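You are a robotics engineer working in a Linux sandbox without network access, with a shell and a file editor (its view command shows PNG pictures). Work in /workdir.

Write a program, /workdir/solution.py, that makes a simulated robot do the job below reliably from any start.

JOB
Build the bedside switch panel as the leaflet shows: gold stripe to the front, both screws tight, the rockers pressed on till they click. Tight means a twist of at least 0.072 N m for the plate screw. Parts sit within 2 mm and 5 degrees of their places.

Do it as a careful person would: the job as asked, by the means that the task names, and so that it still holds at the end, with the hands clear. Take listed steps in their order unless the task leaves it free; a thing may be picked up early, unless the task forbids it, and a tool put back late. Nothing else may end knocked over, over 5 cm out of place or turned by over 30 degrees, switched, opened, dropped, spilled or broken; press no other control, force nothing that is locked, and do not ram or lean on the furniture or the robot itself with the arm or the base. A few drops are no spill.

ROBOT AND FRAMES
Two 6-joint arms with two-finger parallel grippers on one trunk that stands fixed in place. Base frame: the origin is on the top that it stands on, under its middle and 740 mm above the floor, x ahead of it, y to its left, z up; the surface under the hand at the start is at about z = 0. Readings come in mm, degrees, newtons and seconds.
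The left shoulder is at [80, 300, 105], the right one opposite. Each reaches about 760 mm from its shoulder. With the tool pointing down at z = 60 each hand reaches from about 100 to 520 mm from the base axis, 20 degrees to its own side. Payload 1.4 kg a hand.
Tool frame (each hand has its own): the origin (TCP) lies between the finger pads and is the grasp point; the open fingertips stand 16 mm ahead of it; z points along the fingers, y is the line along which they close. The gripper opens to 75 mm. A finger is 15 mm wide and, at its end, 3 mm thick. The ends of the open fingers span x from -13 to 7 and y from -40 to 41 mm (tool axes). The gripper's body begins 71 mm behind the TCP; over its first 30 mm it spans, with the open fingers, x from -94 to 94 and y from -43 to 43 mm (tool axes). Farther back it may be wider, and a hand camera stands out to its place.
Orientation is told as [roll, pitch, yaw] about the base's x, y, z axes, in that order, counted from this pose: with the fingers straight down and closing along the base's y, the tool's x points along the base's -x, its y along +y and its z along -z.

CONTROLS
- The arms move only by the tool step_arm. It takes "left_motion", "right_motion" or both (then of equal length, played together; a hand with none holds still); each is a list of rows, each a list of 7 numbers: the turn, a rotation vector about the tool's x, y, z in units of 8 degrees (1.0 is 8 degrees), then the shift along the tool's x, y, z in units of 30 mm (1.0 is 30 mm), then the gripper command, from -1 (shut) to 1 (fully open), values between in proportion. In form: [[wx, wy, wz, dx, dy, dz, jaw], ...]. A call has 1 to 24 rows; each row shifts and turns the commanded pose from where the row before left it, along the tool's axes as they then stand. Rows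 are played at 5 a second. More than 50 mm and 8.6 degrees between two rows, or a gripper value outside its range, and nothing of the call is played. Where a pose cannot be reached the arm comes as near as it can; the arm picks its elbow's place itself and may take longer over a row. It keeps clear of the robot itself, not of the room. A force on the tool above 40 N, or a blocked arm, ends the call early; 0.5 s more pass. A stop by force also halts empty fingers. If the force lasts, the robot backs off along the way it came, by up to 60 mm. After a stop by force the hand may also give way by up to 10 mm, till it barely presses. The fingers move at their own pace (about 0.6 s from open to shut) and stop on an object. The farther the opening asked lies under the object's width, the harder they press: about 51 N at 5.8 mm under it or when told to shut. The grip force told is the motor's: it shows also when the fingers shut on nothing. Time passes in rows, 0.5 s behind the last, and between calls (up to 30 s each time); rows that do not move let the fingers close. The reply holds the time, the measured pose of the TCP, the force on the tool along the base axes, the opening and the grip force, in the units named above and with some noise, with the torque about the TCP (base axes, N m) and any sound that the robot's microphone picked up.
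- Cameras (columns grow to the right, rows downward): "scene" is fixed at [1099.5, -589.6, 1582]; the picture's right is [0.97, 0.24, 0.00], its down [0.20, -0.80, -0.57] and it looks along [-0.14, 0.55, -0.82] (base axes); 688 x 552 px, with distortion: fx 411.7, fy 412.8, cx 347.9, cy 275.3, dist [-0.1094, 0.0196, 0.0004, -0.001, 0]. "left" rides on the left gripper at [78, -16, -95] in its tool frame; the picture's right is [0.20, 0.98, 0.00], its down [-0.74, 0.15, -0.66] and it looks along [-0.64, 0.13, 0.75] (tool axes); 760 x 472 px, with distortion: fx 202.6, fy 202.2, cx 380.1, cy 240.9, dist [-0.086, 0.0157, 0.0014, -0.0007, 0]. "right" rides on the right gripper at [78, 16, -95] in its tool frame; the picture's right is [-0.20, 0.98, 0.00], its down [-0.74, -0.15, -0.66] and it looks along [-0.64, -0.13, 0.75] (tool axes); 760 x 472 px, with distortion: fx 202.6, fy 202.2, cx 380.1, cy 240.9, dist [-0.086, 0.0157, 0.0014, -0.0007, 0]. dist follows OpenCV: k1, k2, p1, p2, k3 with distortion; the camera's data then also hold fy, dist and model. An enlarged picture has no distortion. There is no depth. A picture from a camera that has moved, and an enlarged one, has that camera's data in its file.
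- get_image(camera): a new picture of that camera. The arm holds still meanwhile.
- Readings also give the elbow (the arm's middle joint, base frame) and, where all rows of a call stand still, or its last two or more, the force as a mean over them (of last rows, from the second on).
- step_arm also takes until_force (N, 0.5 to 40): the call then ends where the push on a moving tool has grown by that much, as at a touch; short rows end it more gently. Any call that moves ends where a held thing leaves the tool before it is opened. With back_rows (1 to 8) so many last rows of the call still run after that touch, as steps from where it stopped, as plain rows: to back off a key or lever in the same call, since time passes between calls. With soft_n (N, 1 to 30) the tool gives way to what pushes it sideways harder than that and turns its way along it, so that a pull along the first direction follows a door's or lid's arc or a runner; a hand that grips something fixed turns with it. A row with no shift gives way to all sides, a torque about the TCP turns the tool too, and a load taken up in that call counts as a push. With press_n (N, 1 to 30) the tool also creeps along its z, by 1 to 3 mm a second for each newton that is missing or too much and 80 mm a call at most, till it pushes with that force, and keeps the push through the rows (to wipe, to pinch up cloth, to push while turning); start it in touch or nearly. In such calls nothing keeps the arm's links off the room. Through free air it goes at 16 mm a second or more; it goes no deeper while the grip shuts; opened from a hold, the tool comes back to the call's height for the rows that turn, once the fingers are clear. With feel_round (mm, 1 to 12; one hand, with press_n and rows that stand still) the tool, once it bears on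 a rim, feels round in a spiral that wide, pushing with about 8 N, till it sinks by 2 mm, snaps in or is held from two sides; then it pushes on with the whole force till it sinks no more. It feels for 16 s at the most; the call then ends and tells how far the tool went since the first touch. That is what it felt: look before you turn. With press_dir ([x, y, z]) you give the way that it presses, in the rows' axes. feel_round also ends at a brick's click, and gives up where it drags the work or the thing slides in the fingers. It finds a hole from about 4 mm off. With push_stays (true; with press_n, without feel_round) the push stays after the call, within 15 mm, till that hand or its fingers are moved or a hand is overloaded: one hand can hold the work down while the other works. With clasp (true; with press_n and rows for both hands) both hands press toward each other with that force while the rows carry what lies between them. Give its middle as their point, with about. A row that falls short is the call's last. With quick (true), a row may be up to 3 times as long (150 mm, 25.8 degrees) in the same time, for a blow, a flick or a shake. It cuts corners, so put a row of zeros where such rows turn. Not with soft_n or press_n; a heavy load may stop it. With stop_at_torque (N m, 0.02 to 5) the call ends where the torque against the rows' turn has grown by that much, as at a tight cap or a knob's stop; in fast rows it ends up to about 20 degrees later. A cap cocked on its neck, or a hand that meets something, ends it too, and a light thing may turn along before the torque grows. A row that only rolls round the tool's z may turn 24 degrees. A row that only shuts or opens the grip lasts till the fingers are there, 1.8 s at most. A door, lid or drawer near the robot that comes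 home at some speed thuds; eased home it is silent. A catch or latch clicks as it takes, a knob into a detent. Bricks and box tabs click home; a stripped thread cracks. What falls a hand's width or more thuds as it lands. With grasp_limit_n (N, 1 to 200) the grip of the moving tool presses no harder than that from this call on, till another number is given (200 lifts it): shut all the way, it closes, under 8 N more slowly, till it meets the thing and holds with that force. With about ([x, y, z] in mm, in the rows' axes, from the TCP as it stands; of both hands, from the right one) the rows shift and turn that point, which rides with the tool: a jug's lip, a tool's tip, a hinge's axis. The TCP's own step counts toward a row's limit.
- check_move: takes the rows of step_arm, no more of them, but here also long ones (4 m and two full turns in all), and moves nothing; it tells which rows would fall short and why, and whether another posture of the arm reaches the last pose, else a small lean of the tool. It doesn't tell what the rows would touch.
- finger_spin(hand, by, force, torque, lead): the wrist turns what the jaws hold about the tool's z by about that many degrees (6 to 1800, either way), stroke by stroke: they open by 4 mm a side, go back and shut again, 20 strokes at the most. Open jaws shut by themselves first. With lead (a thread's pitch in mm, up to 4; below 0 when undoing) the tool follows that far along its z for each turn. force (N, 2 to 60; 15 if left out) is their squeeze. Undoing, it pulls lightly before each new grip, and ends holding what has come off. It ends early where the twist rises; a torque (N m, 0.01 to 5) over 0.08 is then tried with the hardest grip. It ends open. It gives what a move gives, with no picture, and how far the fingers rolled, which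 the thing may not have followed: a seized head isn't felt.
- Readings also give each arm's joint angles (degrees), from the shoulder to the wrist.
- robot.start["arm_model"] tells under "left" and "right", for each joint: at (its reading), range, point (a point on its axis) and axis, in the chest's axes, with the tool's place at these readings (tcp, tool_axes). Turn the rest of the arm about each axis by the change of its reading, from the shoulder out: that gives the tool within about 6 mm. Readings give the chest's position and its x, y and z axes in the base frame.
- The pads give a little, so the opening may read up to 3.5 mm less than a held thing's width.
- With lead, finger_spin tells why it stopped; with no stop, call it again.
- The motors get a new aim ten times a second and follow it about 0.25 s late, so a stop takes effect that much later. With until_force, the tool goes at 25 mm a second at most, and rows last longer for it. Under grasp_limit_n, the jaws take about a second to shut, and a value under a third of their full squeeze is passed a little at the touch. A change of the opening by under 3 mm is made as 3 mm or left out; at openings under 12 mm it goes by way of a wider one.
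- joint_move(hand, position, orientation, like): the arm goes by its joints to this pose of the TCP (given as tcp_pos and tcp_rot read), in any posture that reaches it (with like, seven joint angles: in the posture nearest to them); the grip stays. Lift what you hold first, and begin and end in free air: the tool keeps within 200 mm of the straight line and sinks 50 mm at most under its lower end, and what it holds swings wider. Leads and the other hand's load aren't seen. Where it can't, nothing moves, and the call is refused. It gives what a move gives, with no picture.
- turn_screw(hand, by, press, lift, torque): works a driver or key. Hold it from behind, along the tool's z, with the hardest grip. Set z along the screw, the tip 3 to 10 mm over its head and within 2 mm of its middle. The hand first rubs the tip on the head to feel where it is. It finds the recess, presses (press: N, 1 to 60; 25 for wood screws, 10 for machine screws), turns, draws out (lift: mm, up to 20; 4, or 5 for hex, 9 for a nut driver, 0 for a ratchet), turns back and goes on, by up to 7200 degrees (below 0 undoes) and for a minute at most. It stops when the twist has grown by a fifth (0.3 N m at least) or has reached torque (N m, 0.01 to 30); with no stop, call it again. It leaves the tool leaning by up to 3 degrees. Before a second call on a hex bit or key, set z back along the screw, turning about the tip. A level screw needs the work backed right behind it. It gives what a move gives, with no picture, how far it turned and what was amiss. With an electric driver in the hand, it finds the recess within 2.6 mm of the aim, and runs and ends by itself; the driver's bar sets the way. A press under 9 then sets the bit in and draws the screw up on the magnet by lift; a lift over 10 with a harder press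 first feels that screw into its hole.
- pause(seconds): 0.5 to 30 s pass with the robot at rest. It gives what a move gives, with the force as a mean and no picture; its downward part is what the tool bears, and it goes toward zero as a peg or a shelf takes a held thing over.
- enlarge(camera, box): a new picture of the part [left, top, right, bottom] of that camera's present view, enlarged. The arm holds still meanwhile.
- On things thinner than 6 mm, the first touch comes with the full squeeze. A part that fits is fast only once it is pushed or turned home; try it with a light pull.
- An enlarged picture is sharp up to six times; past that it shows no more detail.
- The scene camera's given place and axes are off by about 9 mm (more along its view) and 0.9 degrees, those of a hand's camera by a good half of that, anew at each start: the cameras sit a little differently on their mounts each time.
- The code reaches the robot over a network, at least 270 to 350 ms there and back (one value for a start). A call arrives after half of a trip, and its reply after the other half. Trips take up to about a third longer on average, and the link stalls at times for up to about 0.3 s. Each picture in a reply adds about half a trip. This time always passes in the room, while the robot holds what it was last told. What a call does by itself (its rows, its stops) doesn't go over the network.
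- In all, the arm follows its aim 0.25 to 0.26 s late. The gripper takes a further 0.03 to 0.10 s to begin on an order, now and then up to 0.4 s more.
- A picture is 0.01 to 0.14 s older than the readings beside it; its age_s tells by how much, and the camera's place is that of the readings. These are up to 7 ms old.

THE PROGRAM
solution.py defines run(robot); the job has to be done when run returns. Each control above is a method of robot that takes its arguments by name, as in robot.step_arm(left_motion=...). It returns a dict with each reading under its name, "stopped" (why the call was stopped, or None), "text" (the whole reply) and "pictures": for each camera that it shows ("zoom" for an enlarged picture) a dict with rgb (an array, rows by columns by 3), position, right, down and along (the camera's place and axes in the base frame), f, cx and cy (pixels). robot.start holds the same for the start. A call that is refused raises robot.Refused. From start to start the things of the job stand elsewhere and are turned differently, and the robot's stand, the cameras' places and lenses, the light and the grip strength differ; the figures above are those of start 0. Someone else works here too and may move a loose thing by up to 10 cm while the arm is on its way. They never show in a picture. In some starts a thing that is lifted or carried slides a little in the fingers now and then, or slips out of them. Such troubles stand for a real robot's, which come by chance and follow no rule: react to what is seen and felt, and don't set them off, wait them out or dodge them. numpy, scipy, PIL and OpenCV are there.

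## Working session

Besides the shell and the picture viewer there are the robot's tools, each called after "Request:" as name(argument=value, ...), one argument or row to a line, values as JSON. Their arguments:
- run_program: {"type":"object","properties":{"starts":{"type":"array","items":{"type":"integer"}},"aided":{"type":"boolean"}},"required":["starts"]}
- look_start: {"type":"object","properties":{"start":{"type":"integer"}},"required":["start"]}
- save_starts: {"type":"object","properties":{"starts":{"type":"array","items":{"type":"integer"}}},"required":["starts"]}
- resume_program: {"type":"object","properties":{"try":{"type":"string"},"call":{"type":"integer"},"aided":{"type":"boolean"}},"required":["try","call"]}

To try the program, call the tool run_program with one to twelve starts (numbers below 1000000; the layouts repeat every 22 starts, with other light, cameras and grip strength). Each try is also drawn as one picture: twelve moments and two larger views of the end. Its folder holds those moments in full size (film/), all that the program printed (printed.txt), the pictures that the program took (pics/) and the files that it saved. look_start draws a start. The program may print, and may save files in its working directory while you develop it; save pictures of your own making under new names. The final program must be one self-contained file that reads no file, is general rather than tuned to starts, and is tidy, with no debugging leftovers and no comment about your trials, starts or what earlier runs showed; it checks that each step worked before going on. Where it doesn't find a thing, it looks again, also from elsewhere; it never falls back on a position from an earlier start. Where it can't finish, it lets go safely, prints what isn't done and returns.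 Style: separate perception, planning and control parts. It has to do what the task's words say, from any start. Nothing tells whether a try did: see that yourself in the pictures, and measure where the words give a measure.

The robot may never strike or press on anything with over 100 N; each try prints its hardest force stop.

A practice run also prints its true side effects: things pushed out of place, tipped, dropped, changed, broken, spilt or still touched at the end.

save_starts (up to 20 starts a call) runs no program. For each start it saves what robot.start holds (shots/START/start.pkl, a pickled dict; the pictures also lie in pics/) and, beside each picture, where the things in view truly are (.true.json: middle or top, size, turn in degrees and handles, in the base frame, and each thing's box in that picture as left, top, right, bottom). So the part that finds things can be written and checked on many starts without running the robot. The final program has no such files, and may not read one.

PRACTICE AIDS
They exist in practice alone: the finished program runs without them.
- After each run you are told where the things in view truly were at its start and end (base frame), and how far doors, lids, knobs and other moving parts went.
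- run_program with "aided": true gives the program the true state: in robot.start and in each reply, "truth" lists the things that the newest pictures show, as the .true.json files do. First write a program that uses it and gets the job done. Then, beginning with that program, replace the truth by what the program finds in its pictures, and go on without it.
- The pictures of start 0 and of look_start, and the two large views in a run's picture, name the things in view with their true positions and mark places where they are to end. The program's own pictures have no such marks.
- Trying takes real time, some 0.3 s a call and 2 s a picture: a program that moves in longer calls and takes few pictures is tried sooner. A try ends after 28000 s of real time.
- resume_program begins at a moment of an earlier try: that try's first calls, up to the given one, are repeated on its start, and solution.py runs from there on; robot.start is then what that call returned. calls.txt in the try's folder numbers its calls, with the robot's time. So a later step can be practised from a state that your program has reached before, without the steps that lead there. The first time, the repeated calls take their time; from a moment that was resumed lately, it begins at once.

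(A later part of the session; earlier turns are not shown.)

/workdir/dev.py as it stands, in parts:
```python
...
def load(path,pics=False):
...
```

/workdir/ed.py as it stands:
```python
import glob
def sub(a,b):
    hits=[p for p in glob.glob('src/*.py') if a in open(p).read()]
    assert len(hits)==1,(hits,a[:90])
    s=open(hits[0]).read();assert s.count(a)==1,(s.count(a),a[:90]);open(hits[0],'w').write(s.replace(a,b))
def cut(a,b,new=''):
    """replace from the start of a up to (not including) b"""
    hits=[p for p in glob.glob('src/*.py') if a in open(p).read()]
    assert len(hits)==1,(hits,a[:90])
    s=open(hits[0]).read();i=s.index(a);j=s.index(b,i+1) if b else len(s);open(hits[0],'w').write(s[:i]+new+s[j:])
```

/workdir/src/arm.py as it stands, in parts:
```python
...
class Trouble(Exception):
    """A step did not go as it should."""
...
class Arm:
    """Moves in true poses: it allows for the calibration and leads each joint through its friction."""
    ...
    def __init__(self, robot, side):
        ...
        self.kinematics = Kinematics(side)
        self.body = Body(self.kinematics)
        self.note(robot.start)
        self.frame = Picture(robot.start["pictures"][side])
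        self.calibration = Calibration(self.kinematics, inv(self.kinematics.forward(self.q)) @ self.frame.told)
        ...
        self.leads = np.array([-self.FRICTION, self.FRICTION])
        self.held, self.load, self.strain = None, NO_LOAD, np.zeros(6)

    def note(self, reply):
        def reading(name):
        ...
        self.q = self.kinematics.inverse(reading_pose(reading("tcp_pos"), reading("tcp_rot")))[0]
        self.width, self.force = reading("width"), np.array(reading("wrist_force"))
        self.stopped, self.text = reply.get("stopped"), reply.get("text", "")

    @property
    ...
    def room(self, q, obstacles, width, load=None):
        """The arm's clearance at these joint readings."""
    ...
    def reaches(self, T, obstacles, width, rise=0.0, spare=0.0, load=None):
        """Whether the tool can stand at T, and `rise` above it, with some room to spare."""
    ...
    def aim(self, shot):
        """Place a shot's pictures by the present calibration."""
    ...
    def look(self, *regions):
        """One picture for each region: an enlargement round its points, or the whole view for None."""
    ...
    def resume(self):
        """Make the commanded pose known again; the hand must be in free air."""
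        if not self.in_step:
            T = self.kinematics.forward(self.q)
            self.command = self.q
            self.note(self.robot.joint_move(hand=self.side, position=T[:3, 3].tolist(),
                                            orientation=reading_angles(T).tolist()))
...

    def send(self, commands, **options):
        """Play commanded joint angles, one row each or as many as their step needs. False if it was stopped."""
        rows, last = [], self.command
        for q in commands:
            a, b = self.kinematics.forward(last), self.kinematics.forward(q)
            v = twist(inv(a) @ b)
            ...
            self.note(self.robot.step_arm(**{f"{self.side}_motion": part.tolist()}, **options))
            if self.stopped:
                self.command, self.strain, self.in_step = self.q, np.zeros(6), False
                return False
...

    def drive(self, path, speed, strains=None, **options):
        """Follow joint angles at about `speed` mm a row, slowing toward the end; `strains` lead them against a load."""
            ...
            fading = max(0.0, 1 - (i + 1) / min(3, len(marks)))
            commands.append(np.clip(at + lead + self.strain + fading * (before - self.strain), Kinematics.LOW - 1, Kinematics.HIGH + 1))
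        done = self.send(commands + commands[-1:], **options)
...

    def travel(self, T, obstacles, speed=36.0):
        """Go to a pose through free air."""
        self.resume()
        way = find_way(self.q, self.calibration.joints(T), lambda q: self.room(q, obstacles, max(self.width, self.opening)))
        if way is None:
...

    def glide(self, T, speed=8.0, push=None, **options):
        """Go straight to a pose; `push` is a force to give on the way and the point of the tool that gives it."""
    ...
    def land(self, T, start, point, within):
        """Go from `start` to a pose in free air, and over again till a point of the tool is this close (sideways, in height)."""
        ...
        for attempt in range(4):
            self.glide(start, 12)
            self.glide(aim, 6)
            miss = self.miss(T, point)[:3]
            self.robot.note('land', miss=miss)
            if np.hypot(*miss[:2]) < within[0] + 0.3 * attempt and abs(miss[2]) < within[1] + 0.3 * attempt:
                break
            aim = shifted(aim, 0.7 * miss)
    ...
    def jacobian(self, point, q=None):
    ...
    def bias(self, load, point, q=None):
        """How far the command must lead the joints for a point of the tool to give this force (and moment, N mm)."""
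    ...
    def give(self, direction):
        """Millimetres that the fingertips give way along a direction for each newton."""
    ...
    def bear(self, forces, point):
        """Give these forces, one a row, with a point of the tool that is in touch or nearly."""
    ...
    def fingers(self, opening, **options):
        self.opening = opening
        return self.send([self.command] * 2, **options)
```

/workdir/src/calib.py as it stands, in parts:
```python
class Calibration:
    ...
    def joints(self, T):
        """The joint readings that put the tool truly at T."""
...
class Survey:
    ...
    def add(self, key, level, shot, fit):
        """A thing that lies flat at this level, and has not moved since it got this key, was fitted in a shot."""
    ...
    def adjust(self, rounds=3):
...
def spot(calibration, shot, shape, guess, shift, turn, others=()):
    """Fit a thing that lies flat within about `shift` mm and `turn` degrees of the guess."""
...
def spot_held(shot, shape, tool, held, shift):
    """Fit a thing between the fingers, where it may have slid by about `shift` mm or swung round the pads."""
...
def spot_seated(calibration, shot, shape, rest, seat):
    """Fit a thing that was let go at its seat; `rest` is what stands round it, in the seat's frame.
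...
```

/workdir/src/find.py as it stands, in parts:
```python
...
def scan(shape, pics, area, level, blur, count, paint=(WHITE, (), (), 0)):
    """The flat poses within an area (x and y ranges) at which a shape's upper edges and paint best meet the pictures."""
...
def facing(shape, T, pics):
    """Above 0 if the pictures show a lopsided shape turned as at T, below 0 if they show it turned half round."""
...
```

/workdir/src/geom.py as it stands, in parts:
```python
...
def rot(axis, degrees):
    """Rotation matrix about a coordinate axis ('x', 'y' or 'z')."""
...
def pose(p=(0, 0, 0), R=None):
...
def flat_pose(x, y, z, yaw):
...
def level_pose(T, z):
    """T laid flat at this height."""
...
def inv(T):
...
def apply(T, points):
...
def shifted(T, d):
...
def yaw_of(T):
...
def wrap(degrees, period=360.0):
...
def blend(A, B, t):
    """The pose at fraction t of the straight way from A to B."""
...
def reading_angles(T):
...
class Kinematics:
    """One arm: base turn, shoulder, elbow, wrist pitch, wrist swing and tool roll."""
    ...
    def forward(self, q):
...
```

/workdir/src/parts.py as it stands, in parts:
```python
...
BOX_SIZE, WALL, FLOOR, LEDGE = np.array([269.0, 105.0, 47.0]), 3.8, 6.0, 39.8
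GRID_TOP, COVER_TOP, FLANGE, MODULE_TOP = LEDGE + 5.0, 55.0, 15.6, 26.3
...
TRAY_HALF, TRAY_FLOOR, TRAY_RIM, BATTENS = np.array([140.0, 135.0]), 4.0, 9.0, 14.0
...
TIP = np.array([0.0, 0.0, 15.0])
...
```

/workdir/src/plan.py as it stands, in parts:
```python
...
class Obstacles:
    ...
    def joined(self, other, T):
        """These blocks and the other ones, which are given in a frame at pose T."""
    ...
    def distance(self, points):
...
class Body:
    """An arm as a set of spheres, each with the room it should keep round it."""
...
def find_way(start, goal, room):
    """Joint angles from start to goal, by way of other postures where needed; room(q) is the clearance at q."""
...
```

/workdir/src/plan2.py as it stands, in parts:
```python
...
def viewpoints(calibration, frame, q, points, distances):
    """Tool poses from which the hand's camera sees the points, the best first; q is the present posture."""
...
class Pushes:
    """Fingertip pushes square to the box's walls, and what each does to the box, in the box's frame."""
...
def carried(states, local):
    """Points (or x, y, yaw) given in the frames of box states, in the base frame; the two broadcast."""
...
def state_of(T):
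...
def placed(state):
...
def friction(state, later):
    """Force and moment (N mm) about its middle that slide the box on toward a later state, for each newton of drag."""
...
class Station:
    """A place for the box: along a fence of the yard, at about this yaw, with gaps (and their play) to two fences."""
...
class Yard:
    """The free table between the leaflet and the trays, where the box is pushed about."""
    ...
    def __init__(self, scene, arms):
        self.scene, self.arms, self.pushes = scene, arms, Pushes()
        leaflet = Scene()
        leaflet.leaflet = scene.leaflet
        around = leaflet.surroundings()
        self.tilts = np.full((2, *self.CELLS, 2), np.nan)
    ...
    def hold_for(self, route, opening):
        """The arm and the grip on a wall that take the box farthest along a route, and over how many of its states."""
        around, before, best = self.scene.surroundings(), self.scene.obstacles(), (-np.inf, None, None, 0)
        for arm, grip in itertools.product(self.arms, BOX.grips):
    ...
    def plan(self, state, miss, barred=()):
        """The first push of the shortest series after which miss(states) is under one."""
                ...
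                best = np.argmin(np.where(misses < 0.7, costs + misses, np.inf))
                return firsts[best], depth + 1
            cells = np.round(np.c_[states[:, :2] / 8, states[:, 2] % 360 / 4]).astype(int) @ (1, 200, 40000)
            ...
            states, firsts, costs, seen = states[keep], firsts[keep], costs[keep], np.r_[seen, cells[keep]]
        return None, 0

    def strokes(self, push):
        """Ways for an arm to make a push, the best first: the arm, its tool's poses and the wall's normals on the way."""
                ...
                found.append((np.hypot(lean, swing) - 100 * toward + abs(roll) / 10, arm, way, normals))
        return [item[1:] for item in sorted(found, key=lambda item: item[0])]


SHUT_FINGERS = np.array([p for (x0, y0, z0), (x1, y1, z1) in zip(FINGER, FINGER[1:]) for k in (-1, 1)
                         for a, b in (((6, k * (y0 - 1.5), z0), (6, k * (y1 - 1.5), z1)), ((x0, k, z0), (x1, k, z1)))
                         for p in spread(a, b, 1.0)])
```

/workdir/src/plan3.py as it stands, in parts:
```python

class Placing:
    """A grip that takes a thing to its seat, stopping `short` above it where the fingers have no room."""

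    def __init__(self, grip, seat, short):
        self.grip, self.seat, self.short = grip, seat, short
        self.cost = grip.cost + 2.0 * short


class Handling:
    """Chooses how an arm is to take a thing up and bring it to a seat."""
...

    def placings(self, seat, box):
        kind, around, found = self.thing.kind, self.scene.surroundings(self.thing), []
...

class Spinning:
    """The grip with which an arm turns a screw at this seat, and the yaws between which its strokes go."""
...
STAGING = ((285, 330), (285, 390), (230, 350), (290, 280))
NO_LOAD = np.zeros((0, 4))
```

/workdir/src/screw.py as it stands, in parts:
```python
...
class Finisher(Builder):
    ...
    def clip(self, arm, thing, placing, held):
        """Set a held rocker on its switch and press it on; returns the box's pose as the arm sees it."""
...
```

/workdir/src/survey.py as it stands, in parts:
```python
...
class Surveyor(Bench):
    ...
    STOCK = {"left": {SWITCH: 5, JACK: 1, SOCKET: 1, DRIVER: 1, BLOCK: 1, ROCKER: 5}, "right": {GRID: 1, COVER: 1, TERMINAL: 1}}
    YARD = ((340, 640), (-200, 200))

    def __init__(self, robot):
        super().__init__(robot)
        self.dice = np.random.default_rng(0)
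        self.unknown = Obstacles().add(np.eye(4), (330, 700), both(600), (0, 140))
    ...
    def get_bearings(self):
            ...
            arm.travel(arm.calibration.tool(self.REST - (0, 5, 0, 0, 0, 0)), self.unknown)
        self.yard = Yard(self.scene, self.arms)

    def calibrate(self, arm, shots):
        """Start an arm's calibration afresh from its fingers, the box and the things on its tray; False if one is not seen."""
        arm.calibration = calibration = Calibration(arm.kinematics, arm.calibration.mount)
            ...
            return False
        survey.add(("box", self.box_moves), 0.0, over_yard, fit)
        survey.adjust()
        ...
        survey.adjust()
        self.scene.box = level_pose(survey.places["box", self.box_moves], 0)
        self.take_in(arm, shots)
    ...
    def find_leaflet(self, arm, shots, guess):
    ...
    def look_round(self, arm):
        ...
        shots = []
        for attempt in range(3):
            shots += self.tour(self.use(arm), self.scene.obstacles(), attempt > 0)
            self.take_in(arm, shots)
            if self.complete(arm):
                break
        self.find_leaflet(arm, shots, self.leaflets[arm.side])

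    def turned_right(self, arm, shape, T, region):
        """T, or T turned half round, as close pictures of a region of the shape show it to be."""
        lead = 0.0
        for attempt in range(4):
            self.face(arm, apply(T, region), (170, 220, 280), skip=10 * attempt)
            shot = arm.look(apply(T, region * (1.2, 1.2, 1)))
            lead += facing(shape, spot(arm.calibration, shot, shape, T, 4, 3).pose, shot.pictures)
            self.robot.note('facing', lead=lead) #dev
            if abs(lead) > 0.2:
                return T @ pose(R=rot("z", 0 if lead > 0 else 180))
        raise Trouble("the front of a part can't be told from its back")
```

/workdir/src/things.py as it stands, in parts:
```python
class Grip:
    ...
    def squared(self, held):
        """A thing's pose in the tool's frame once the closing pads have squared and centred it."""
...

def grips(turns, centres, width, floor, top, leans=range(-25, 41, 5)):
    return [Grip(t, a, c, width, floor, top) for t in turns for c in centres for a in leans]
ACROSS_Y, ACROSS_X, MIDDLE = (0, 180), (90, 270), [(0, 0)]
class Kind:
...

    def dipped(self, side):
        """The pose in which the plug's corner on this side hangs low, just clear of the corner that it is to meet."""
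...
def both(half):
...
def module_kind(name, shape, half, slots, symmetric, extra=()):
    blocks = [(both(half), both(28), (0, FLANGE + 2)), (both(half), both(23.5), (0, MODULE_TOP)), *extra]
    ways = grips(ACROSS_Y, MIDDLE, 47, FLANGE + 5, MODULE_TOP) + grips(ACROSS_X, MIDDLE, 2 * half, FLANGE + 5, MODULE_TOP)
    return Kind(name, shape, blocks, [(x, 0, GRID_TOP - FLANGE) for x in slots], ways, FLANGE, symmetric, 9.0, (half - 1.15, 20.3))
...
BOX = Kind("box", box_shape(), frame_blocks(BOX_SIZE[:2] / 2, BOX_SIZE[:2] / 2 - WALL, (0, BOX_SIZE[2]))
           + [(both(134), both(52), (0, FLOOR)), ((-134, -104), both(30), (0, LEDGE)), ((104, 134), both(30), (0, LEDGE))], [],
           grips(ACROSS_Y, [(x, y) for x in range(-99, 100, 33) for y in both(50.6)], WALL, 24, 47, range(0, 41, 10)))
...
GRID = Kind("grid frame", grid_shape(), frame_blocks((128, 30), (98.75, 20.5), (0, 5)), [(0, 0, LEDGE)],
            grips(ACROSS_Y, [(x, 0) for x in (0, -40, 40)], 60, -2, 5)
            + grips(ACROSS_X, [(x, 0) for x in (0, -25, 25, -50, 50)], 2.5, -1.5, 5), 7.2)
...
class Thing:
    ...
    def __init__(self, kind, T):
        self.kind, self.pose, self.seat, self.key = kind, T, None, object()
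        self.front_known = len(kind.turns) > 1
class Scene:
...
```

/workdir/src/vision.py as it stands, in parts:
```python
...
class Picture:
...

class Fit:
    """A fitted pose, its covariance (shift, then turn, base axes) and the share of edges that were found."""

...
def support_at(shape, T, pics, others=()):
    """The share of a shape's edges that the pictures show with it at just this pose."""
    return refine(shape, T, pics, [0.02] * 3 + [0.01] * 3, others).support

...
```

```bash
cd /workdir && python3 - <<'E'
from ed import *
# ---------------- arm
sub('''        self.body = Body(self.kinematics)
        self.note(robot.start)
''','''        self.body, self.snaps, self.leant = Body(self.kinematics), 0, False
        self.note(robot.start)
''')
sub('''self.held, self.load, self.strain = None, NO_LOAD, np.zeros(6)''','''self.taken, self.load, self.strain = None, NO_LOAD, np.zeros(6)''')
sub('''        self.width, self.force = reading("width"), np.array(reading("wrist_force"))
        self.stopped, self.text = reply.get("stopped"), reply.get("text", "")
''','''        self.width, self.posture = reading("width"), list(reading("joint angles"))
        self.force = np.array(reading("wrist_force")) #dev
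        self.stopped, text = reply.get("stopped"), reply.get("text", "")
        self.fell_short = "out of reach" in text
        self.snaps += any("snap" in line or "click" in line for line in text.splitlines() if line.startswith("heard"))
        self.leant |= "leant on" in text
''')
cut('''            T = self.kinematics.forward(self.q)
            self.command = self.q
''','    def send(','''            self.command, self.in_step = np.clip(self.q, Kinematics.LOW + 2, Kinematics.HIGH - 2), True
            T = self.kinematics.forward(self.command)
            try:
                self.note(self.robot.joint_move(hand=self.side, position=T[:3, 3].tolist(),
                                                orientation=reading_angles(T).tolist(), like=self.posture))
            except self.robot.Refused:
                self.command, self.in_step = self.q, False

''')
sub('''        for q in commands:
            a, b''','''        for q in np.clip(commands, Kinematics.LOW + 1, Kinematics.HIGH - 1):
            a, b''')
sub('''            if self.stopped:
                self.command, self.strain''','''            if self.stopped or self.fell_short:
                self.command, self.strain''')
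sub('''commands.append(np.clip(at + lead + self.strain + fading * (before - self.strain), Kinematics.LOW - 1, Kinematics.HIGH + 1))''','''commands.append(at + lead + self.strain + fading * (before - self.strain))''')
cut('''        self.resume()
        way = find_way(''','    def glide(','''        for attempt in range(3):
            self.resume()
            way = find_way(self.q, self.calibration.joints(T), lambda q: self.room(q, obstacles, max(self.width, self.opening)))
            if way is None:
                raise Trouble(f"the {self.side} arm has no free way")
            if self.drive(way, speed):
                return
            if self.stopped:
                break
        raise Trouble(f"the {self.side} arm {self.stopped or 'falls short'}")

    def over(self, T, height):
        """The pose over T, by this height or as near to it as the arm reaches."""
        kinematics = self.kinematics
        while height > 10 and kinematics.margin(kinematics.forward(self.calibration.joints(shifted(T, height * Z)))) < 2.2:
            height -= 2
        return shifted(T, height * Z)

''')
sub('''            self.glide(start, 12)
            self.glide(aim, 6)
            miss = self.miss(T, point)[:3]
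            self.robot.note('land', miss=miss)
''','''            self.glide(start, 12)
            self.resume()
            self.glide(aim, 6)
            miss = self.miss(T, point)[:3]
            self.robot.note('land', miss=miss) #dev
''')
sub('''        return self.send([self.command] * 2, **options)
''','''        return self.send([self.command] * 2, **options)

    def release(self, opening, rise=30):
        """Open the fingers and lift them clear."""
        self.fingers(min(opening, 75))
        self.taken, self.load = None, NO_LOAD
        self.glide(self.over(self.tool, rise), 12)
''')
E
cat > src/bench.py <<'E'


# ======================================================================================
# Control: looking at the box and moving it
# ======================================================================================


class Bench:
    """Both arms and the table."""

    REST = np.array([-4.0, 8.0, 78.0, 72.0, 90.0, 0.0])
    YARD = ((340, 640), (-200, 200))

    def __init__(self, robot):
        self.robot, self.scene, self.yard = robot, Scene(), None
        self.arms = self.left, self.right = Arm(robot, "left"), Arm(robot, "right")
        self.active, self.friction, self.leaflets = None, Pushes.DRAG, {}

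    def use(self, arm):
        """Clear the table for this arm."""
        if self.active not in (None, arm):
            self.park(self.active)
        self.active, self.scene.leaflet = arm, self.leaflets[arm.side]
        return arm

    def park(self, arm):
        arm.travel(arm.calibration.tool(self.REST), self.scene.obstacles())

    def warily(self, plan, gives=Scene.GIVES):
        """What `plan` finds with the most room kept to the leaflet, or None."""
        for self.scene.give in gives:
            found = plan()
            if found:
                return found
        return None

    def face(self, arm, points, distances, skip=0):
        """Take the hand to where its camera sees these points well."""
        obstacles = self.scene.obstacles()
        for T in viewpoints(arm.calibration, arm.frame, arm.q, points, distances):
            if arm.reaches(T, obstacles, max(arm.width, arm.opening), spare=6):
                skip -= 1
                if skip < 0:
                    return arm.travel(T, obstacles)
        raise Trouble("there is no place to look from")

    def see_box(self, arm, shift, turn, guesses=()):
        """Find the box again: within `shift` mm and `turn` degrees of where it should be or of other guesses, else anywhere."""
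        scene, shape = self.scene, self.scene.assembly_shape()
        offsets = lattice(x=(shift, 3), y=(shift, 3), z=(3, 3), yaw=(turn, 1.5))

        def candidates(pictures):
            yield from (scene.box, *guesses)
            for T in scan(shape, pictures, self.YARD, 0, 5, 4):
                yield flat_pose(*T[:3, 3], yaw_of(scene.box) + wrap(yaw_of(T) - yaw_of(scene.box), 180))

        for attempt in range(4):
            rim = apply(scene.box, [(x, y * (1 + attempt), 40) for x in np.linspace(-140, 140, 7) for y in both(56)])
            self.face(self.use(arm), rim, (190, 240, 300), skip=8 * attempt)
            shot = arm.look(None)
            for guess in candidates(shot.pictures):
                fit = locate(shape, guess, shot.pictures, offsets, 2.5, [shift, shift, 3, 0.7, 0.7, turn])
                self.robot.note('box', guess=scene.box, fit=fit.pose, support=fit.support, amount=fit.amount) #dev
                if fit.support > 0.6 - 0.02 * attempt and fit.amount > 40:
                    key = object()
                    arm.survey.add(key, 0.0, shot, fit)
                    arm.survey.adjust()
                    scene.box = level_pose(arm.survey.places[key], 0)
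                    return
        raise Trouble("the box is not to be seen")

    def push(self, push):
        """Make one push with shut fingers and see what came of it; False if no arm can make it."""
        scene, pushes = self.scene, self.yard.pushes
        length, first = pushes.length[push], scene.box
        last = placed(carried(state_of(first), pushes.result[push]))
        stroke = self.warily(lambda: self.yard.stroke_for(push, last), Scene.GIVES[:3])
        if not stroke:
            return False
        arm, way, normals = stroke
        start = shifted(way[0], -8 * normals[0])
        self.use(arm).opening = 0
        arm.travel(shifted(start, 30 * Z), scene.obstacles())
        arm.glide(start, 14)
        share = 1 / np.hypot(1, pushes.lever[push] / pushes.SPIN)
        force, done = 0.8 * self.friction * share, 0
        for stop in ((3, 6) if length > 50 else (6,)) + (6, 6):
            path = [arm.calibration.joints(T) for T in way[min(done, stop):stop + 1]]
            if not arm.drive(path, 10, [arm.bias(force * normals[stop], TIP, q) for q in path]):
                break
            short, done = arm.miss(way[stop], TIP)[:3] @ normals[stop], stop + 1
            force = np.clip(force + 0.9 * short / arm.give(normals[stop]), 0, 20)
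            if stop == 6 and short < 2.5:
                self.friction += 0.4 * (force / share - self.friction)
                break
        away = shifted(pose(arm.tool[:3, 3], way[-1][:3, :3]), -8 * normals[-1])
        arm.glide(away, 12)
        arm.glide(shifted(away, 30 * Z), 20)
        self.robot.note('push', before=first, after=last, side=arm.side, length=length, give=scene.give) #dev
        scene.box = last
        self.see_box(arm, 10 + 0.12 * length, 4 + 0.05 * length, [blend(first, last, t) for t in (0.66, 0.33, 0)])
        return True

    def drag(self, station):
        """Pinch a wall of the open box and draw it toward a station, as far as one grip allows; False if no arm can."""
        scene, opening = self.scene, WALL + 12
        route = self.yard.route(state_of(scene.box), station.state)
        hold = self.warily(lambda: self.yard.hold_for(route, opening), Scene.GIVES[1:4])
        if not hold:
            return False
        arm, grip, count = hold
        self.use(arm).opening = opening
        arm.travel(arm.over(scene.box @ grip.pose, 35), scene.obstacles())
        arm.glide(scene.box @ grip.pose, 12)
        arm.fingers(0, grasp_limit_n=200)
        held = inv(arm.tool) @ scene.box
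        first = scene.box #dev
        stops = [*range(5, count - 3, 8), count - 1] if 0 < arm.width < WALL + 4 else []
        for begin, end in zip([0] + stops + stops[-1:] * 2, stops + stops[-1:] * 2):
            state = state_of(arm.tool @ held)
            if begin == end and np.linalg.norm(wrap(route[end] - state) * (1, 1, 2)) < 5:
                break
            states = np.vstack([state, route[min(begin + 1, end):end + 1]])
            path = [arm.calibration.joints(placed(s) @ inv(held)) for s in states[1:]]
            loads = [friction(a, b) for a, b in zip(states, states[1:])]
            if not arm.drive(path, 10, [arm.bias(self.friction * load, held[:3, 3], q) for load, q in zip(loads, path)]):
                break
            short = wrap(route[end] - state_of(arm.tool @ held))
            gives = arm.jacobian(held[:3, 3]) @ arm.bias(loads[-1], held[:3, 3])
            work = loads[-1][[0, 1, 5]] * (1, 1, np.pi / 180)
            self.friction = np.clip(self.friction + 0.6 * (work @ short) / (work @ gives[[0, 1, 5]]), 3, 20)
        scene.box = placed(state_of(arm.tool @ held))
        self.robot.note('drag', before=first, after=scene.box, goal=route[count - 1], side=arm.side, width=arm.width, count=(count, len(route)), give=scene.give) #dev
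        arm.glide(arm.tool)
        arm.release(opening, 35)
        self.see_box(arm, 18, 9)
        return True

    def move_box(self, place, slack):
        """Bring the box to a station, unless it lies within `slack` times that station's play."""
        barred, pushes = [], self.yard.pushes
        for moves in range(40):
            state, station = state_of(self.scene.box), Station(self.yard, *place)
            if station.miss(state) < (min(slack, 1) + moves / 50 if moves else slack):
                return
            if self.scene.holds(COVER) or not self.drag(station):
                push = self.yard.plan(state, station.miss, barred)
                if push is None:
                    break
                alike = (pushes.point == pushes.point[push]).all(1) & (pushes.length >= pushes.length[push])
                barred = [] if self.push(push) else barred + list(np.flatnonzero(alike))
        if station.miss(state) > 2:
            raise Trouble("the box can't be brought to where it is needed")
E
python3 - <<'E'
from ed import *
sub('''        around, before, best = self.scene.surroundings(), self.scene.obstacles(), (-np.inf, None, None, 0)''','''        around, before, best = self.scene.surroundings(), self.scene.obstacles(), (-np.inf,)''')
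sub('return firsts[best], depth + 1','return firsts[best]')
sub('''        return None, 0
''','''        return None
''')
sub('''        return [item[1:] for item in sorted(found, key=lambda item: item[0])]
''','''        return [item[1:] for item in sorted(found, key=lambda item: item[0])]

    def stroke_for(self, push, last):
        """The best way to make a push, after which the box will be at `last`, for which the arm has room."""
        before, around, assembly = self.scene.obstacles(), self.scene.surroundings(), self.scene.assembly()
        for arm, way, normals in self.strokes(push):
            start, later = shifted(way[0], -8 * normals[0]), around.joined(assembly, shifted(last, 5 * normals[-1]))
            if arm.reaches(start, before, 0, rise=30, spare=1) and arm.reaches(way[-1], later, 0, rise=30):
                return arm, way, normals
        return None
''')
sub('''        leaflet = Scene()
        leaflet.leaflet = scene.leaflet
''','''        leaflet = Scene()
        leaflet.leaflet, leaflet.give = scene.leaflet, 0
''')
sub('''    YARD = ((340, 640), (-200, 200))

    def __init__(self, robot):
        super().__init__(robot)
        self.dice''','''    TELLS = {BOX: ((100, 134), both(30), (40, 47)), GRID: ((60, 128), both(30), (5,)),
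             COVER: (both(30), both(52), (8,)), JACK: (both(14), both(20), (MODULE_TOP,))}

    def __init__(self, robot):
        super().__init__(robot)
        self.dice''')
sub('survey.add(("box", self.box_moves), 0.0','survey.add("box", 0.0')
sub('survey.places["box", self.box_moves]','survey.places["box"]')
cut('    def turned_right(','','''    def turned_right(self, arm, kind, T):
        """T, or T turned half round, as close pictures of the telling end of a thing show it to be."""
        region, lead = np.array(list(itertools.product(*self.TELLS[kind])), float), 0.0
        region = min((region, region * (-1, 1, 1)), key=lambda end: np.linalg.norm(apply(T, end).mean(0) - arm.kinematics.base))
        for attempt in range(4):
            self.face(self.use(arm), apply(T, region), (170, 220, 280), skip=10 * attempt)
            shot = arm.look(apply(T, region + np.sign(region - region.mean(0)) * (8, 8, 0)))
            fit = spot(arm.calibration, shot, kind.shape, T, 5, 3)
            if fit.support > 0.4:
                lead += facing(kind.shape, fit.pose, shot.pictures)
            self.robot.note('facing', kind=kind.name, lead=lead, support=fit.support) #dev
            if abs(lead) > 0.2:
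                return T @ pose(R=rot("z", 0 if lead > 0 else 180))
        raise Trouble(f"the front of the {kind.name} can't be told from its back")
''')
sub('''        self.yard = Yard(self.scene, self.arms)
''','''        self.yard = Yard(self.scene, self.arms)
        self.see_box(self.right, 10, 4)
        self.scene.box = self.turned_right(self.right, BOX, self.scene.box)
''')
sub('''        self.find_leaflet(arm, shots, self.leaflets[arm.side])
''','''        self.find_leaflet(arm, shots, self.leaflets[arm.side])
        arm.leant = False
''')
sub('''class Placing:
    """A grip that takes a thing to its seat, stopping `short` above it where the fingers have no room."""

    def __init__(self, grip, seat, short):
        self.grip, self.seat, self.short = grip, seat, short
        self.cost = grip.cost + 2.0 * short
''','''class Placing:
    """A grip that takes a thing to its seat, stopping `short` above it where the fingers have no room.
    Where that grip can't be had as the thing lies, it is taken with a `first` one and set down at `staging`."""

    def __init__(self, thing, grip, seat, short, cost):
        self.thing, self.grip, self.seat, self.short, self.cost = thing, grip, seat, short, cost
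        self.first, self.staging = None, None
''')
cut('    def placings(self','class Spinning','''    def placings(self, seat, failed):
        """The ways to hold the thing at its seat, the best first; those like the failed grips count as worse."""
        kind, around, found = self.thing.kind, self.scene.surroundings(self.thing), []
        for turn, grip in itertools.product(kind.turns, [grip for grip in kind.grips if grip.lean <= 40]):
            turned = seat @ pose(R=rot("z", turn))
            if self.arm.reaches(self.scene.box @ turned @ grip.pose, around, grip.width + 4, rise=kind.entry + 10, load=NO_LOAD):
                short = self.short(turned @ grip.pose, grip.width)
                alike = sum(other.width == grip.width and abs(other.lean - grip.lean) < 8 for other in failed)
                found.append(Placing(self.thing, grip, turned, short, grip.cost + 2.0 * short + 12 * alike))
        return sorted((placing for placing in found if placing.short <= kind.drop), key=lambda placing: placing.cost)

    def choose(self, seat, failed):
        """The best way to bring the thing to a seat, or None."""
        kind, margin, placings = self.thing.kind, self.arm.kinematics.margin, self.placings(seat, failed)
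        firsts = sorted((grip for grip in kind.grips if self.opening(grip, self.thing.pose)), key=lambda grip: grip.cost)
        direct = next((placing for placing in placings if placing.grip in firsts), None)
        if kind in (GRID, COVER):
            return direct
        spots = [flat_pose(x, self.arm.kinematics.sign * y, 0, yaw) for x, y in STAGING for yaw in range(0, 360, 15)]
        spots = [S for S in spots if self.obstacles.distance(apply(S, kind.corners * (1.3, 1.3, 0) + 8 * Z)).min() > 7.9]
        for placing in placings:
            if direct and direct.cost < placing.cost + 25:
                break
            able = [S for S in spots if margin(S @ placing.grip.pose) > 12 and self.opening(placing.grip, S)]
            for grip, S in itertools.product(firsts[:6], able):
                if margin(S @ grip.pose) > 12 and self.opening(grip, S):
                    placing.first, placing.staging, placing.cost = grip, S, placing.cost + 25
                    return placing
        return direct


def best_placing(scene, arm, kind, seat, failed):
    """The best way to bring one of the loose things of a kind to a seat, or None; sets how near the leaflet may be."""
    for thing in sorted(scene.loose(kind), key=lambda thing: abs(thing.pose[1, 3])):
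        best = np.inf, None, 0
        for scene.give in Scene.GIVES:
            risk = 4.0 * (scene.give - Scene.GIVES[0]) + 4.0 * max(scene.give, 0)
            placing = risk < best[0] and Handling(scene, arm, thing).choose(seat, failed)
            if placing and placing.cost + risk < best[0]:
                best = placing.cost + risk, placing, scene.give
        _, placing, scene.give = best
        if placing:
            return placing
    return None


''')
sub('''    ways = grips(ACROSS_Y, MIDDLE, 47, FLANGE + 5, MODULE_TOP) + grips(ACROSS_X, MIDDLE, 2 * half, FLANGE + 5, MODULE_TOP)''',
    '''    ways = grips(ACROSS_Y, MIDDLE, 47, FLANGE + 5, MODULE_TOP) + grips(ACROSS_X, MIDDLE, 2 * half, FLANGE + 5, MODULE_TOP)''')
sub('leans=range(-25, 41, 5)','leans=range(-25, 56, 5)')
E
cat > src/build.py <<'E'


# ======================================================================================
# Control: taking the parts up and fitting them
# ======================================================================================


class Builder(Surveyor):
    """Fits every part but the screws."""

    NUDGES, PRESSES = (4, 8), (7, 11, 15, 18, 21, 24, 27, 30, 34, 38, 43, 48)

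    def __init__(self, robot):
        super().__init__(robot)
        self.failed = []

    @staticmethod
    def close_up(arm, kind, *points):
        return arm.look(None if kind in (GRID, COVER) else np.vstack(points))

    def sight(self, arm, thing):
        """Where a loose thing lies as the arm's camera sees it from here."""
        kind = thing.kind
        for shift in (5, 12):
            shot = self.close_up(arm, kind, apply(thing.pose, kind.corners_out(shift + 2, shift + 2, 2)))
            fit = spot(arm.calibration, shot, kind.shape, thing.pose, shift, shift)
            self.robot.note('sight', kind=kind.name, guess=thing.pose, fit=fit.pose, support=fit.support, amount=fit.amount, camera=shot.camera, tool=arm.tool, width=arm.width) #dev
            if fit.support > 0.37 + shift / 150 and fit.amount > 25:
                break
        else:
            raise Trouble(f"the {kind.name} is not where it was")
        seen = inv(shot.camera) @ fit.pose
        if thing.pose[2, 3] in (0, TRAY_FLOOR, BATTENS):
            arm.survey.add(object(), thing.pose[2, 3], shot, fit)
            arm.survey.adjust()
        T = arm.aim(shot).camera @ seen
        thing.pose = level_pose(T, thing.pose[2, 3])
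        return level_pose(T, T[2, 3])

    def in_hand(self, arm, thing, held, shot, shift, margin):
        """The held thing's pose in the tool's frame; a new fit has to beat the known one by `margin`."""
        shape, tool = thing.kind.shape, shot.camera @ inv(arm.calibration.lens)
        best = refine(shape, tool @ held, shot.pictures, PINNED)
        for reach, lead in ((shift, margin), (7, 0.08)):
            fit = spot_held(shot, shape, tool, held, reach)
            best = fit if fit.support > best.support + lead and fit.amount > 20 else best
            if best.support > 0.5:
                break
        self.robot.note('held', kind=thing.kind.name, guess=tool @ held, fit=best.pose, support=best.support, amount=best.amount, camera=shot.camera, tool=tool, width=arm.width) #dev
        if best.support < 0.33 or not arm.holding:
            raise Trouble(f"the {thing.kind.name} is not in the hand")
        held = inv(tool) @ best.pose
        arm.carry(thing.kind, held)
        return held

    def pick(self, arm, thing, grip):
        """Take a thing up and return its pose in the tool's frame."""
        kind = thing.kind
        self.use(arm).opening = Handling(self.scene, arm, thing).opening(grip, thing.pose) or min(grip.width + 7, 75)
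        arm.travel(arm.over(thing.pose @ grip.pose, 30), self.scene.obstacles())
        for attempt in range(2):
            T = self.sight(arm, thing)
            arm.land(T @ grip.pose, arm.over(T @ grip.pose, 12), TIP, (2.0, 1.0))
            opening = arm.opening
            arm.fingers(0, grasp_limit_n=200)
            if abs(arm.width - grip.width + 1.5) < 3.5 and arm.width > -1:
                break
            self.robot.note('misgrip', width=arm.width, wanted=grip.width) #dev
            arm.release(max(opening, arm.width + 6))
        else:
            raise Trouble(f"the {kind.name} was not gripped")
        held = grip.squared(inv(arm.tool) @ T)
        arm.take(thing)
        arm.glide(arm.over(arm.tool, 35), 12)
        return self.in_hand(arm, thing, held, self.close_up(arm, kind, apply(arm.tool @ held, kind.corners_out(5, 5, 3))), 3.0, -1)

    def set_down(self, arm, thing, held, T):
        arm.travel(arm.over(T @ inv(held), 25), self.scene.obstacles(thing))
        held = self.in_hand(arm, thing, held, arm.look(apply(arm.tool @ held, thing.kind.corners_out(5, 5, 3))), 1.0, 0.05)
        arm.glide(shifted(T @ inv(held), -1.5 * Z), 8)
        thing.pose = level_pose(arm.tool @ held, T[2, 3])
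        arm.release(arm.width + 13)

    def empty_hand(self, arm):
        """Put what the hand holds back where it was taken from, or lower it where it is, and lift the fingers clear."""
        if arm.holding:
            thing, origin, _ = arm.taken
            self.scene.give = Scene.GIVES[-1]
            obstacles = self.scene.obstacles(thing)
            try:
                arm.glide(arm.over(arm.tool, 25))
                arm.travel(arm.over(origin, 25), obstacles)
                arm.glide(origin, 8)
            except Trouble:
                for _ in range(5):
                    arm.glide(shifted(arm.tool, -max(arm.room(arm.q, obstacles, arm.width), 0) * Z))
        arm.release(max(arm.width + 10, 16))

    def aim_at(self, arm, thing, held, seat, box, shift):
        """From over the seat: the box's pose as the camera sees it, and the thing's pose in the hand."""
        kind = thing.kind
        mouth = kind.corners_out(14, 10, 0) * (1, 1, 0) + kind.entry * Z
        shot = self.close_up(arm, kind, apply(box @ seat, mouth), apply(arm.tool @ held, kind.corners))
        held = self.in_hand(arm, thing, held, shot, 1.0, 0.05)
        shape = Shape().add(self.scene.assembly_shape(), inv(seat))
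        fit = spot(arm.calibration, shot, shape, box @ seat, shift, 1.0, [(kind.shape, arm.tool @ held)])
        self.robot.note('seat', kind=kind.name, guess=box @ seat, fit=fit.pose, support=fit.support, amount=fit.amount, camera=shot.camera, tool=arm.tool, width=arm.width, held=held, seat=seat, inside=[(t.kind.name, t.seat) for t in self.scene.things if t.seat is not None]) #dev
        if fit.support < 0.4:
            raise Trouble("the box is not where it was")
        return fit.pose @ inv(seat), held

    def insert(self, arm, placing, held):
        """Lower a held thing into its seat, one corner first; returns the box's pose as the arm sees it."""
        thing, kind, seat, box = placing.thing, placing.thing.kind, placing.seat, self.scene.box

        def over(height, side=np.zeros(3)):
            return shifted(box @ seat @ kind.dipped(side @ seat[:3, :3]) @ inv(held), height * Z)

        def offset():
            return apply(inv(box), (arm.tool @ held)[:3, 3]) - seat[:3, 3]

        first = np.array([-1.0, 1.0, 0]) * (kind.plug is not None)
        arm.travel(arm.over(over(kind.entry, first), 18), self.scene.obstacles(thing))
        box, held = self.aim_at(arm, thing, held, seat, box, 6)
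        for attempt in range(8):
            side = first * (1, (-1) ** (attempt // 2), 0)
            arm.land(over(kind.entry + 4, side), arm.over(over(kind.entry + 4, side), 10), held[:3, 3], (1.5, 2.0))
            box, held = self.aim_at(arm, thing, held, seat, box, 1.5)
            short, point, snaps = Handling(self.scene, arm, thing).short(seat @ inv(held), arm.width), held[:3, 3], arm.snaps
            log = [offset()] #dev
            arm.glide(over(kind.entry - 2, side), 4)
            log.append(offset()) #dev
            if side.any():
                way = box[:3, :3] @ (side * ((-1.6, -2.0, 0) if kind.hollow else (2.5, 3.2, 0)))
                arm.bear([-2 * Z, -3 * Z, -Z], point)
                arm.bear([0.6 * way - 2 * Z, way - 2 * Z, way - 2 * Z, way - 4 * Z, 0.6 * way - 4 * Z, 0.2 * way - 3 * Z], point)
            log.append(offset()) #dev
            arm.glide(over(short - 1), 3, (-2 * Z, point))
            log.append(offset()) #dev
            if offset()[2] > short + 1.5:
                arm.bear([-4 * Z, -6 * Z, -6 * Z, -3 * Z], point)
            arm.bear([-Z, 0 * Z], point)
            log.append(offset()) #dev
            limit = 2.9 if kind is ROCKER else max(short + 2.5, kind.entry - min(4.5, 0.6 * kind.entry))
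            if kind is ROCKER and offset()[2] < limit:
                self.press(arm, point, self.PRESSES, snaps)
                log.append(offset()) #dev
            self.robot.note('insert', kind=kind.name, log=np.array(log), short=short) #dev
            if offset()[2] < limit + 5 * (arm.snaps > snaps):
                return box
        raise Trouble(f"the {kind.name} does not go in")

    def press(self, arm, point, forces, snaps):
        """Press down with a point of the tool, harder and harder, till more snaps than these have been heard."""
        borne = 0
        for force in forces:
            if arm.snaps > snaps:
                break
            borne = force * arm.bear([(1.5 - force) * Z] + [-force * Z] * 3, point)
            if not borne:
                break
        self.robot.note('press', force=borne, snapped=arm.snaps > snaps, read=arm.force) #dev
        if borne:
            arm.bear([-borne * share * Z for share in (0.6, 0.3, 0.1, 0)], point)

    def poke(self, arm, placing, T, snaps):
        """Press on the middle of a thing that stands at T, with shut fingers."""
        kind, R = placing.thing.kind, (T @ placing.grip.pose)[:3, :3]
        heights = SHUT_FINGERS @ R[2]
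        point = SHUT_FINGERS[heights < heights.min() + 0.5].mean(0)
        touch = pose(apply(T, kind.high[2] * Z) - R @ point, R)
        arm.glide(arm.over(touch, 14))
        arm.fingers(0)
        arm.land(shifted(touch, 3 * Z), arm.over(touch, 12), point, (1.5, 1.5))
        arm.glide(shifted(touch, -2 * Z), 3)
        self.press(arm, point, self.PRESSES if kind is ROCKER else self.NUDGES, snaps)
        arm.glide(arm.over(touch, 20))
        arm.fingers(placing.grip.width + 8)
        arm.glide(arm.over(T @ placing.grip.pose, 30))

    def inspect(self, arm, thing, seat):
        """A fitted thing's pose in its seat's frame, and the seat's pose as the arm sees it."""
        kind, rest = thing.kind, Shape().add(self.scene.assembly_shape(thing), inv(thing.seat))
        for attempt in range(3):
            region = apply(seat, kind.corners_out(14, 10, 2))
            if attempt:
                self.face(arm, region, (150, 190, 240), skip=10 * (attempt - 1))
            shot = self.close_up(arm, kind, region)
            fit, frame = spot_seated(arm.calibration, shot, kind.shape, rest, seat)
            self.robot.note('check', kind=kind.name, guess=frame, fit=frame @ fit.pose, support=fit.support, amount=fit.amount, camera=shot.camera, tool=arm.tool, width=arm.width) #dev
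            if fit.support > 0.38 and fit.amount > 20:
                self.scene.box = level_pose(frame @ inv(thing.seat), 0)
                return fit.pose, frame
        self.scene.things.remove(thing)
        raise Trouble(f"the {kind.name} is not to be seen in its place")

    def settled(self, arm, placing, seat, snaps):
        """Whether a thing that was let go is home, if need be after a press; if not, it counts as loose again."""
        thing = placing.thing
        for attempt in range(3):
            seen, seat = self.inspect(arm, thing, seat)
            if arm.snaps > snaps if thing.kind is ROCKER else seen[2, 3] < 1.8 + 0.3 * attempt:
                return True
            if thing.kind in (GRID, COVER) or attempt == 2:
                break
            self.poke(arm, placing, seat @ seen, snaps)
        thing.pose, thing.seat = level_pose(seat @ seen, (seat @ seen)[2, 3]), None
        return False

    def fetch(self, arm, kind, seat):
        """Choose a thing of this kind and take it up as its seat needs; returns the placing and the thing's pose in the hand."""
        for thing in self.scene.loose(kind):
            if not thing.front_known:
                thing.pose, thing.front_known = self.turned_right(arm, kind, thing.pose), True
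        placing = best_placing(self.scene, arm, kind, seat, self.failed)
        if placing is None:
            raise Trouble(f"no {kind.name} is found within reach")
        self.robot.note('choice', kind=kind.name, cost=placing.cost, grip=(placing.grip.turn, placing.grip.lean, placing.grip.centre, placing.short), first=placing.first and (placing.first.turn, placing.first.lean), staging=placing.staging, give=self.scene.give) #dev
        if placing.first:
            self.set_down(arm, placing.thing, self.pick(arm, placing.thing, placing.first), placing.staging)
        return placing, self.pick(arm, placing.thing, placing.grip)

    def fit_part(self, arm, kind, seat):
        placing, held = self.fetch(arm, kind, seat)
        self.failed.append(placing.grip)
        for attempt in range(3):
            if attempt:
                held = self.pick(arm, placing.thing, placing.grip)
            snaps = arm.snaps
            box = self.insert(arm, placing, held)
            placing.thing.seat = placing.seat
            arm.release(placing.grip.width + (4 if placing.short else 8))
            if self.settled(arm, placing, box @ placing.seat, snaps):
                self.failed.clear()
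                return
        raise Trouble(f"the {kind.name} does not go home")
E
python3 - <<'E'
from ed import *
sub('''    def dipped(self, side):''','''    def corners_out(self, *margins):
        return self.corners + np.sign(self.corners - self.corners.mean(0)) * margins

    def dipped(self, side):''')
sub('''    return refine(shape, T, pics, [0.02] * 3 + [0.01] * 3, others).support''','''    return refine(shape, T, pics, PINNED, others).support''')
sub('''class Fit:
''','''PINNED = [0.02] * 3 + [0.01] * 3


class Fit:
''')
sub('self.kind, self.pose, self.seat, self.key = kind, T, None, object()','self.kind, self.pose, self.seat = kind, T, None')
sub('''    def release(self, opening, rise=30):''','''    def take(self, thing):
        """Note that the fingers have just shut on a thing, and where."""
        self.taken = thing, self.tool, self.width

    @property
    def holding(self):
        return self.taken is not None and self.width > min(self.taken[2] - 1.5, 3)

    def carry(self, kind, held):
        self.load = np.c_[apply(held, kind.skin), np.full(len(kind.skin), 2.0)]

    def release(self, opening, rise=30):''')
E
cat > tmp/q7.py <<'E'
from dev import *
import collections
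W=collections.defaultdict(list)
for st in (0,1,2,3,4,5,7,9):
    L=load(f'runs/028_start{st}');last=None
    for i,(n,name,kw,r,_) in enumerate(L):
        if name=='step_arm' and 'grasp_limit_n' in kw:
            side='left' if 'left_motion' in kw else 'right'
            nx=next((x for x in L[i+1:] if x[1] in('note:held','note:drag','note:stroke')),None)
            if nx: W[nx[2].get('kind',nx[1])[:12]].append(r[side+'_width'])
        if name=='note:push': W['empty'].append(L[i-1][3].get(kw['side']+'_width'))
for k,v in W.items(): print(k,sorted(collections.Counter(np.round(v).astype(int).tolist()).items()))
E
./py tmp/q7.py
```

```text
note:drag [(4, 59)]
terminal blo [(51, 9)]
grid frame [(1, 2), (59, 6)]
switch modul [(9, 1), (23, 29), (24, 14), (46, 13), (55, 2)]
telephone ja [(23, 1), (24, 2), (46, 8)]
socket modul [(46, 7), (48, 5)]
cover plate [(27, 4), (28, 4)]
screw [(8, 11)]
empty [(0, 76)]
switch rocke [(21, 2), (22, 2), (43, 26)]
note:stroke [(0, 1), (7, 5), (8, 190)]
```

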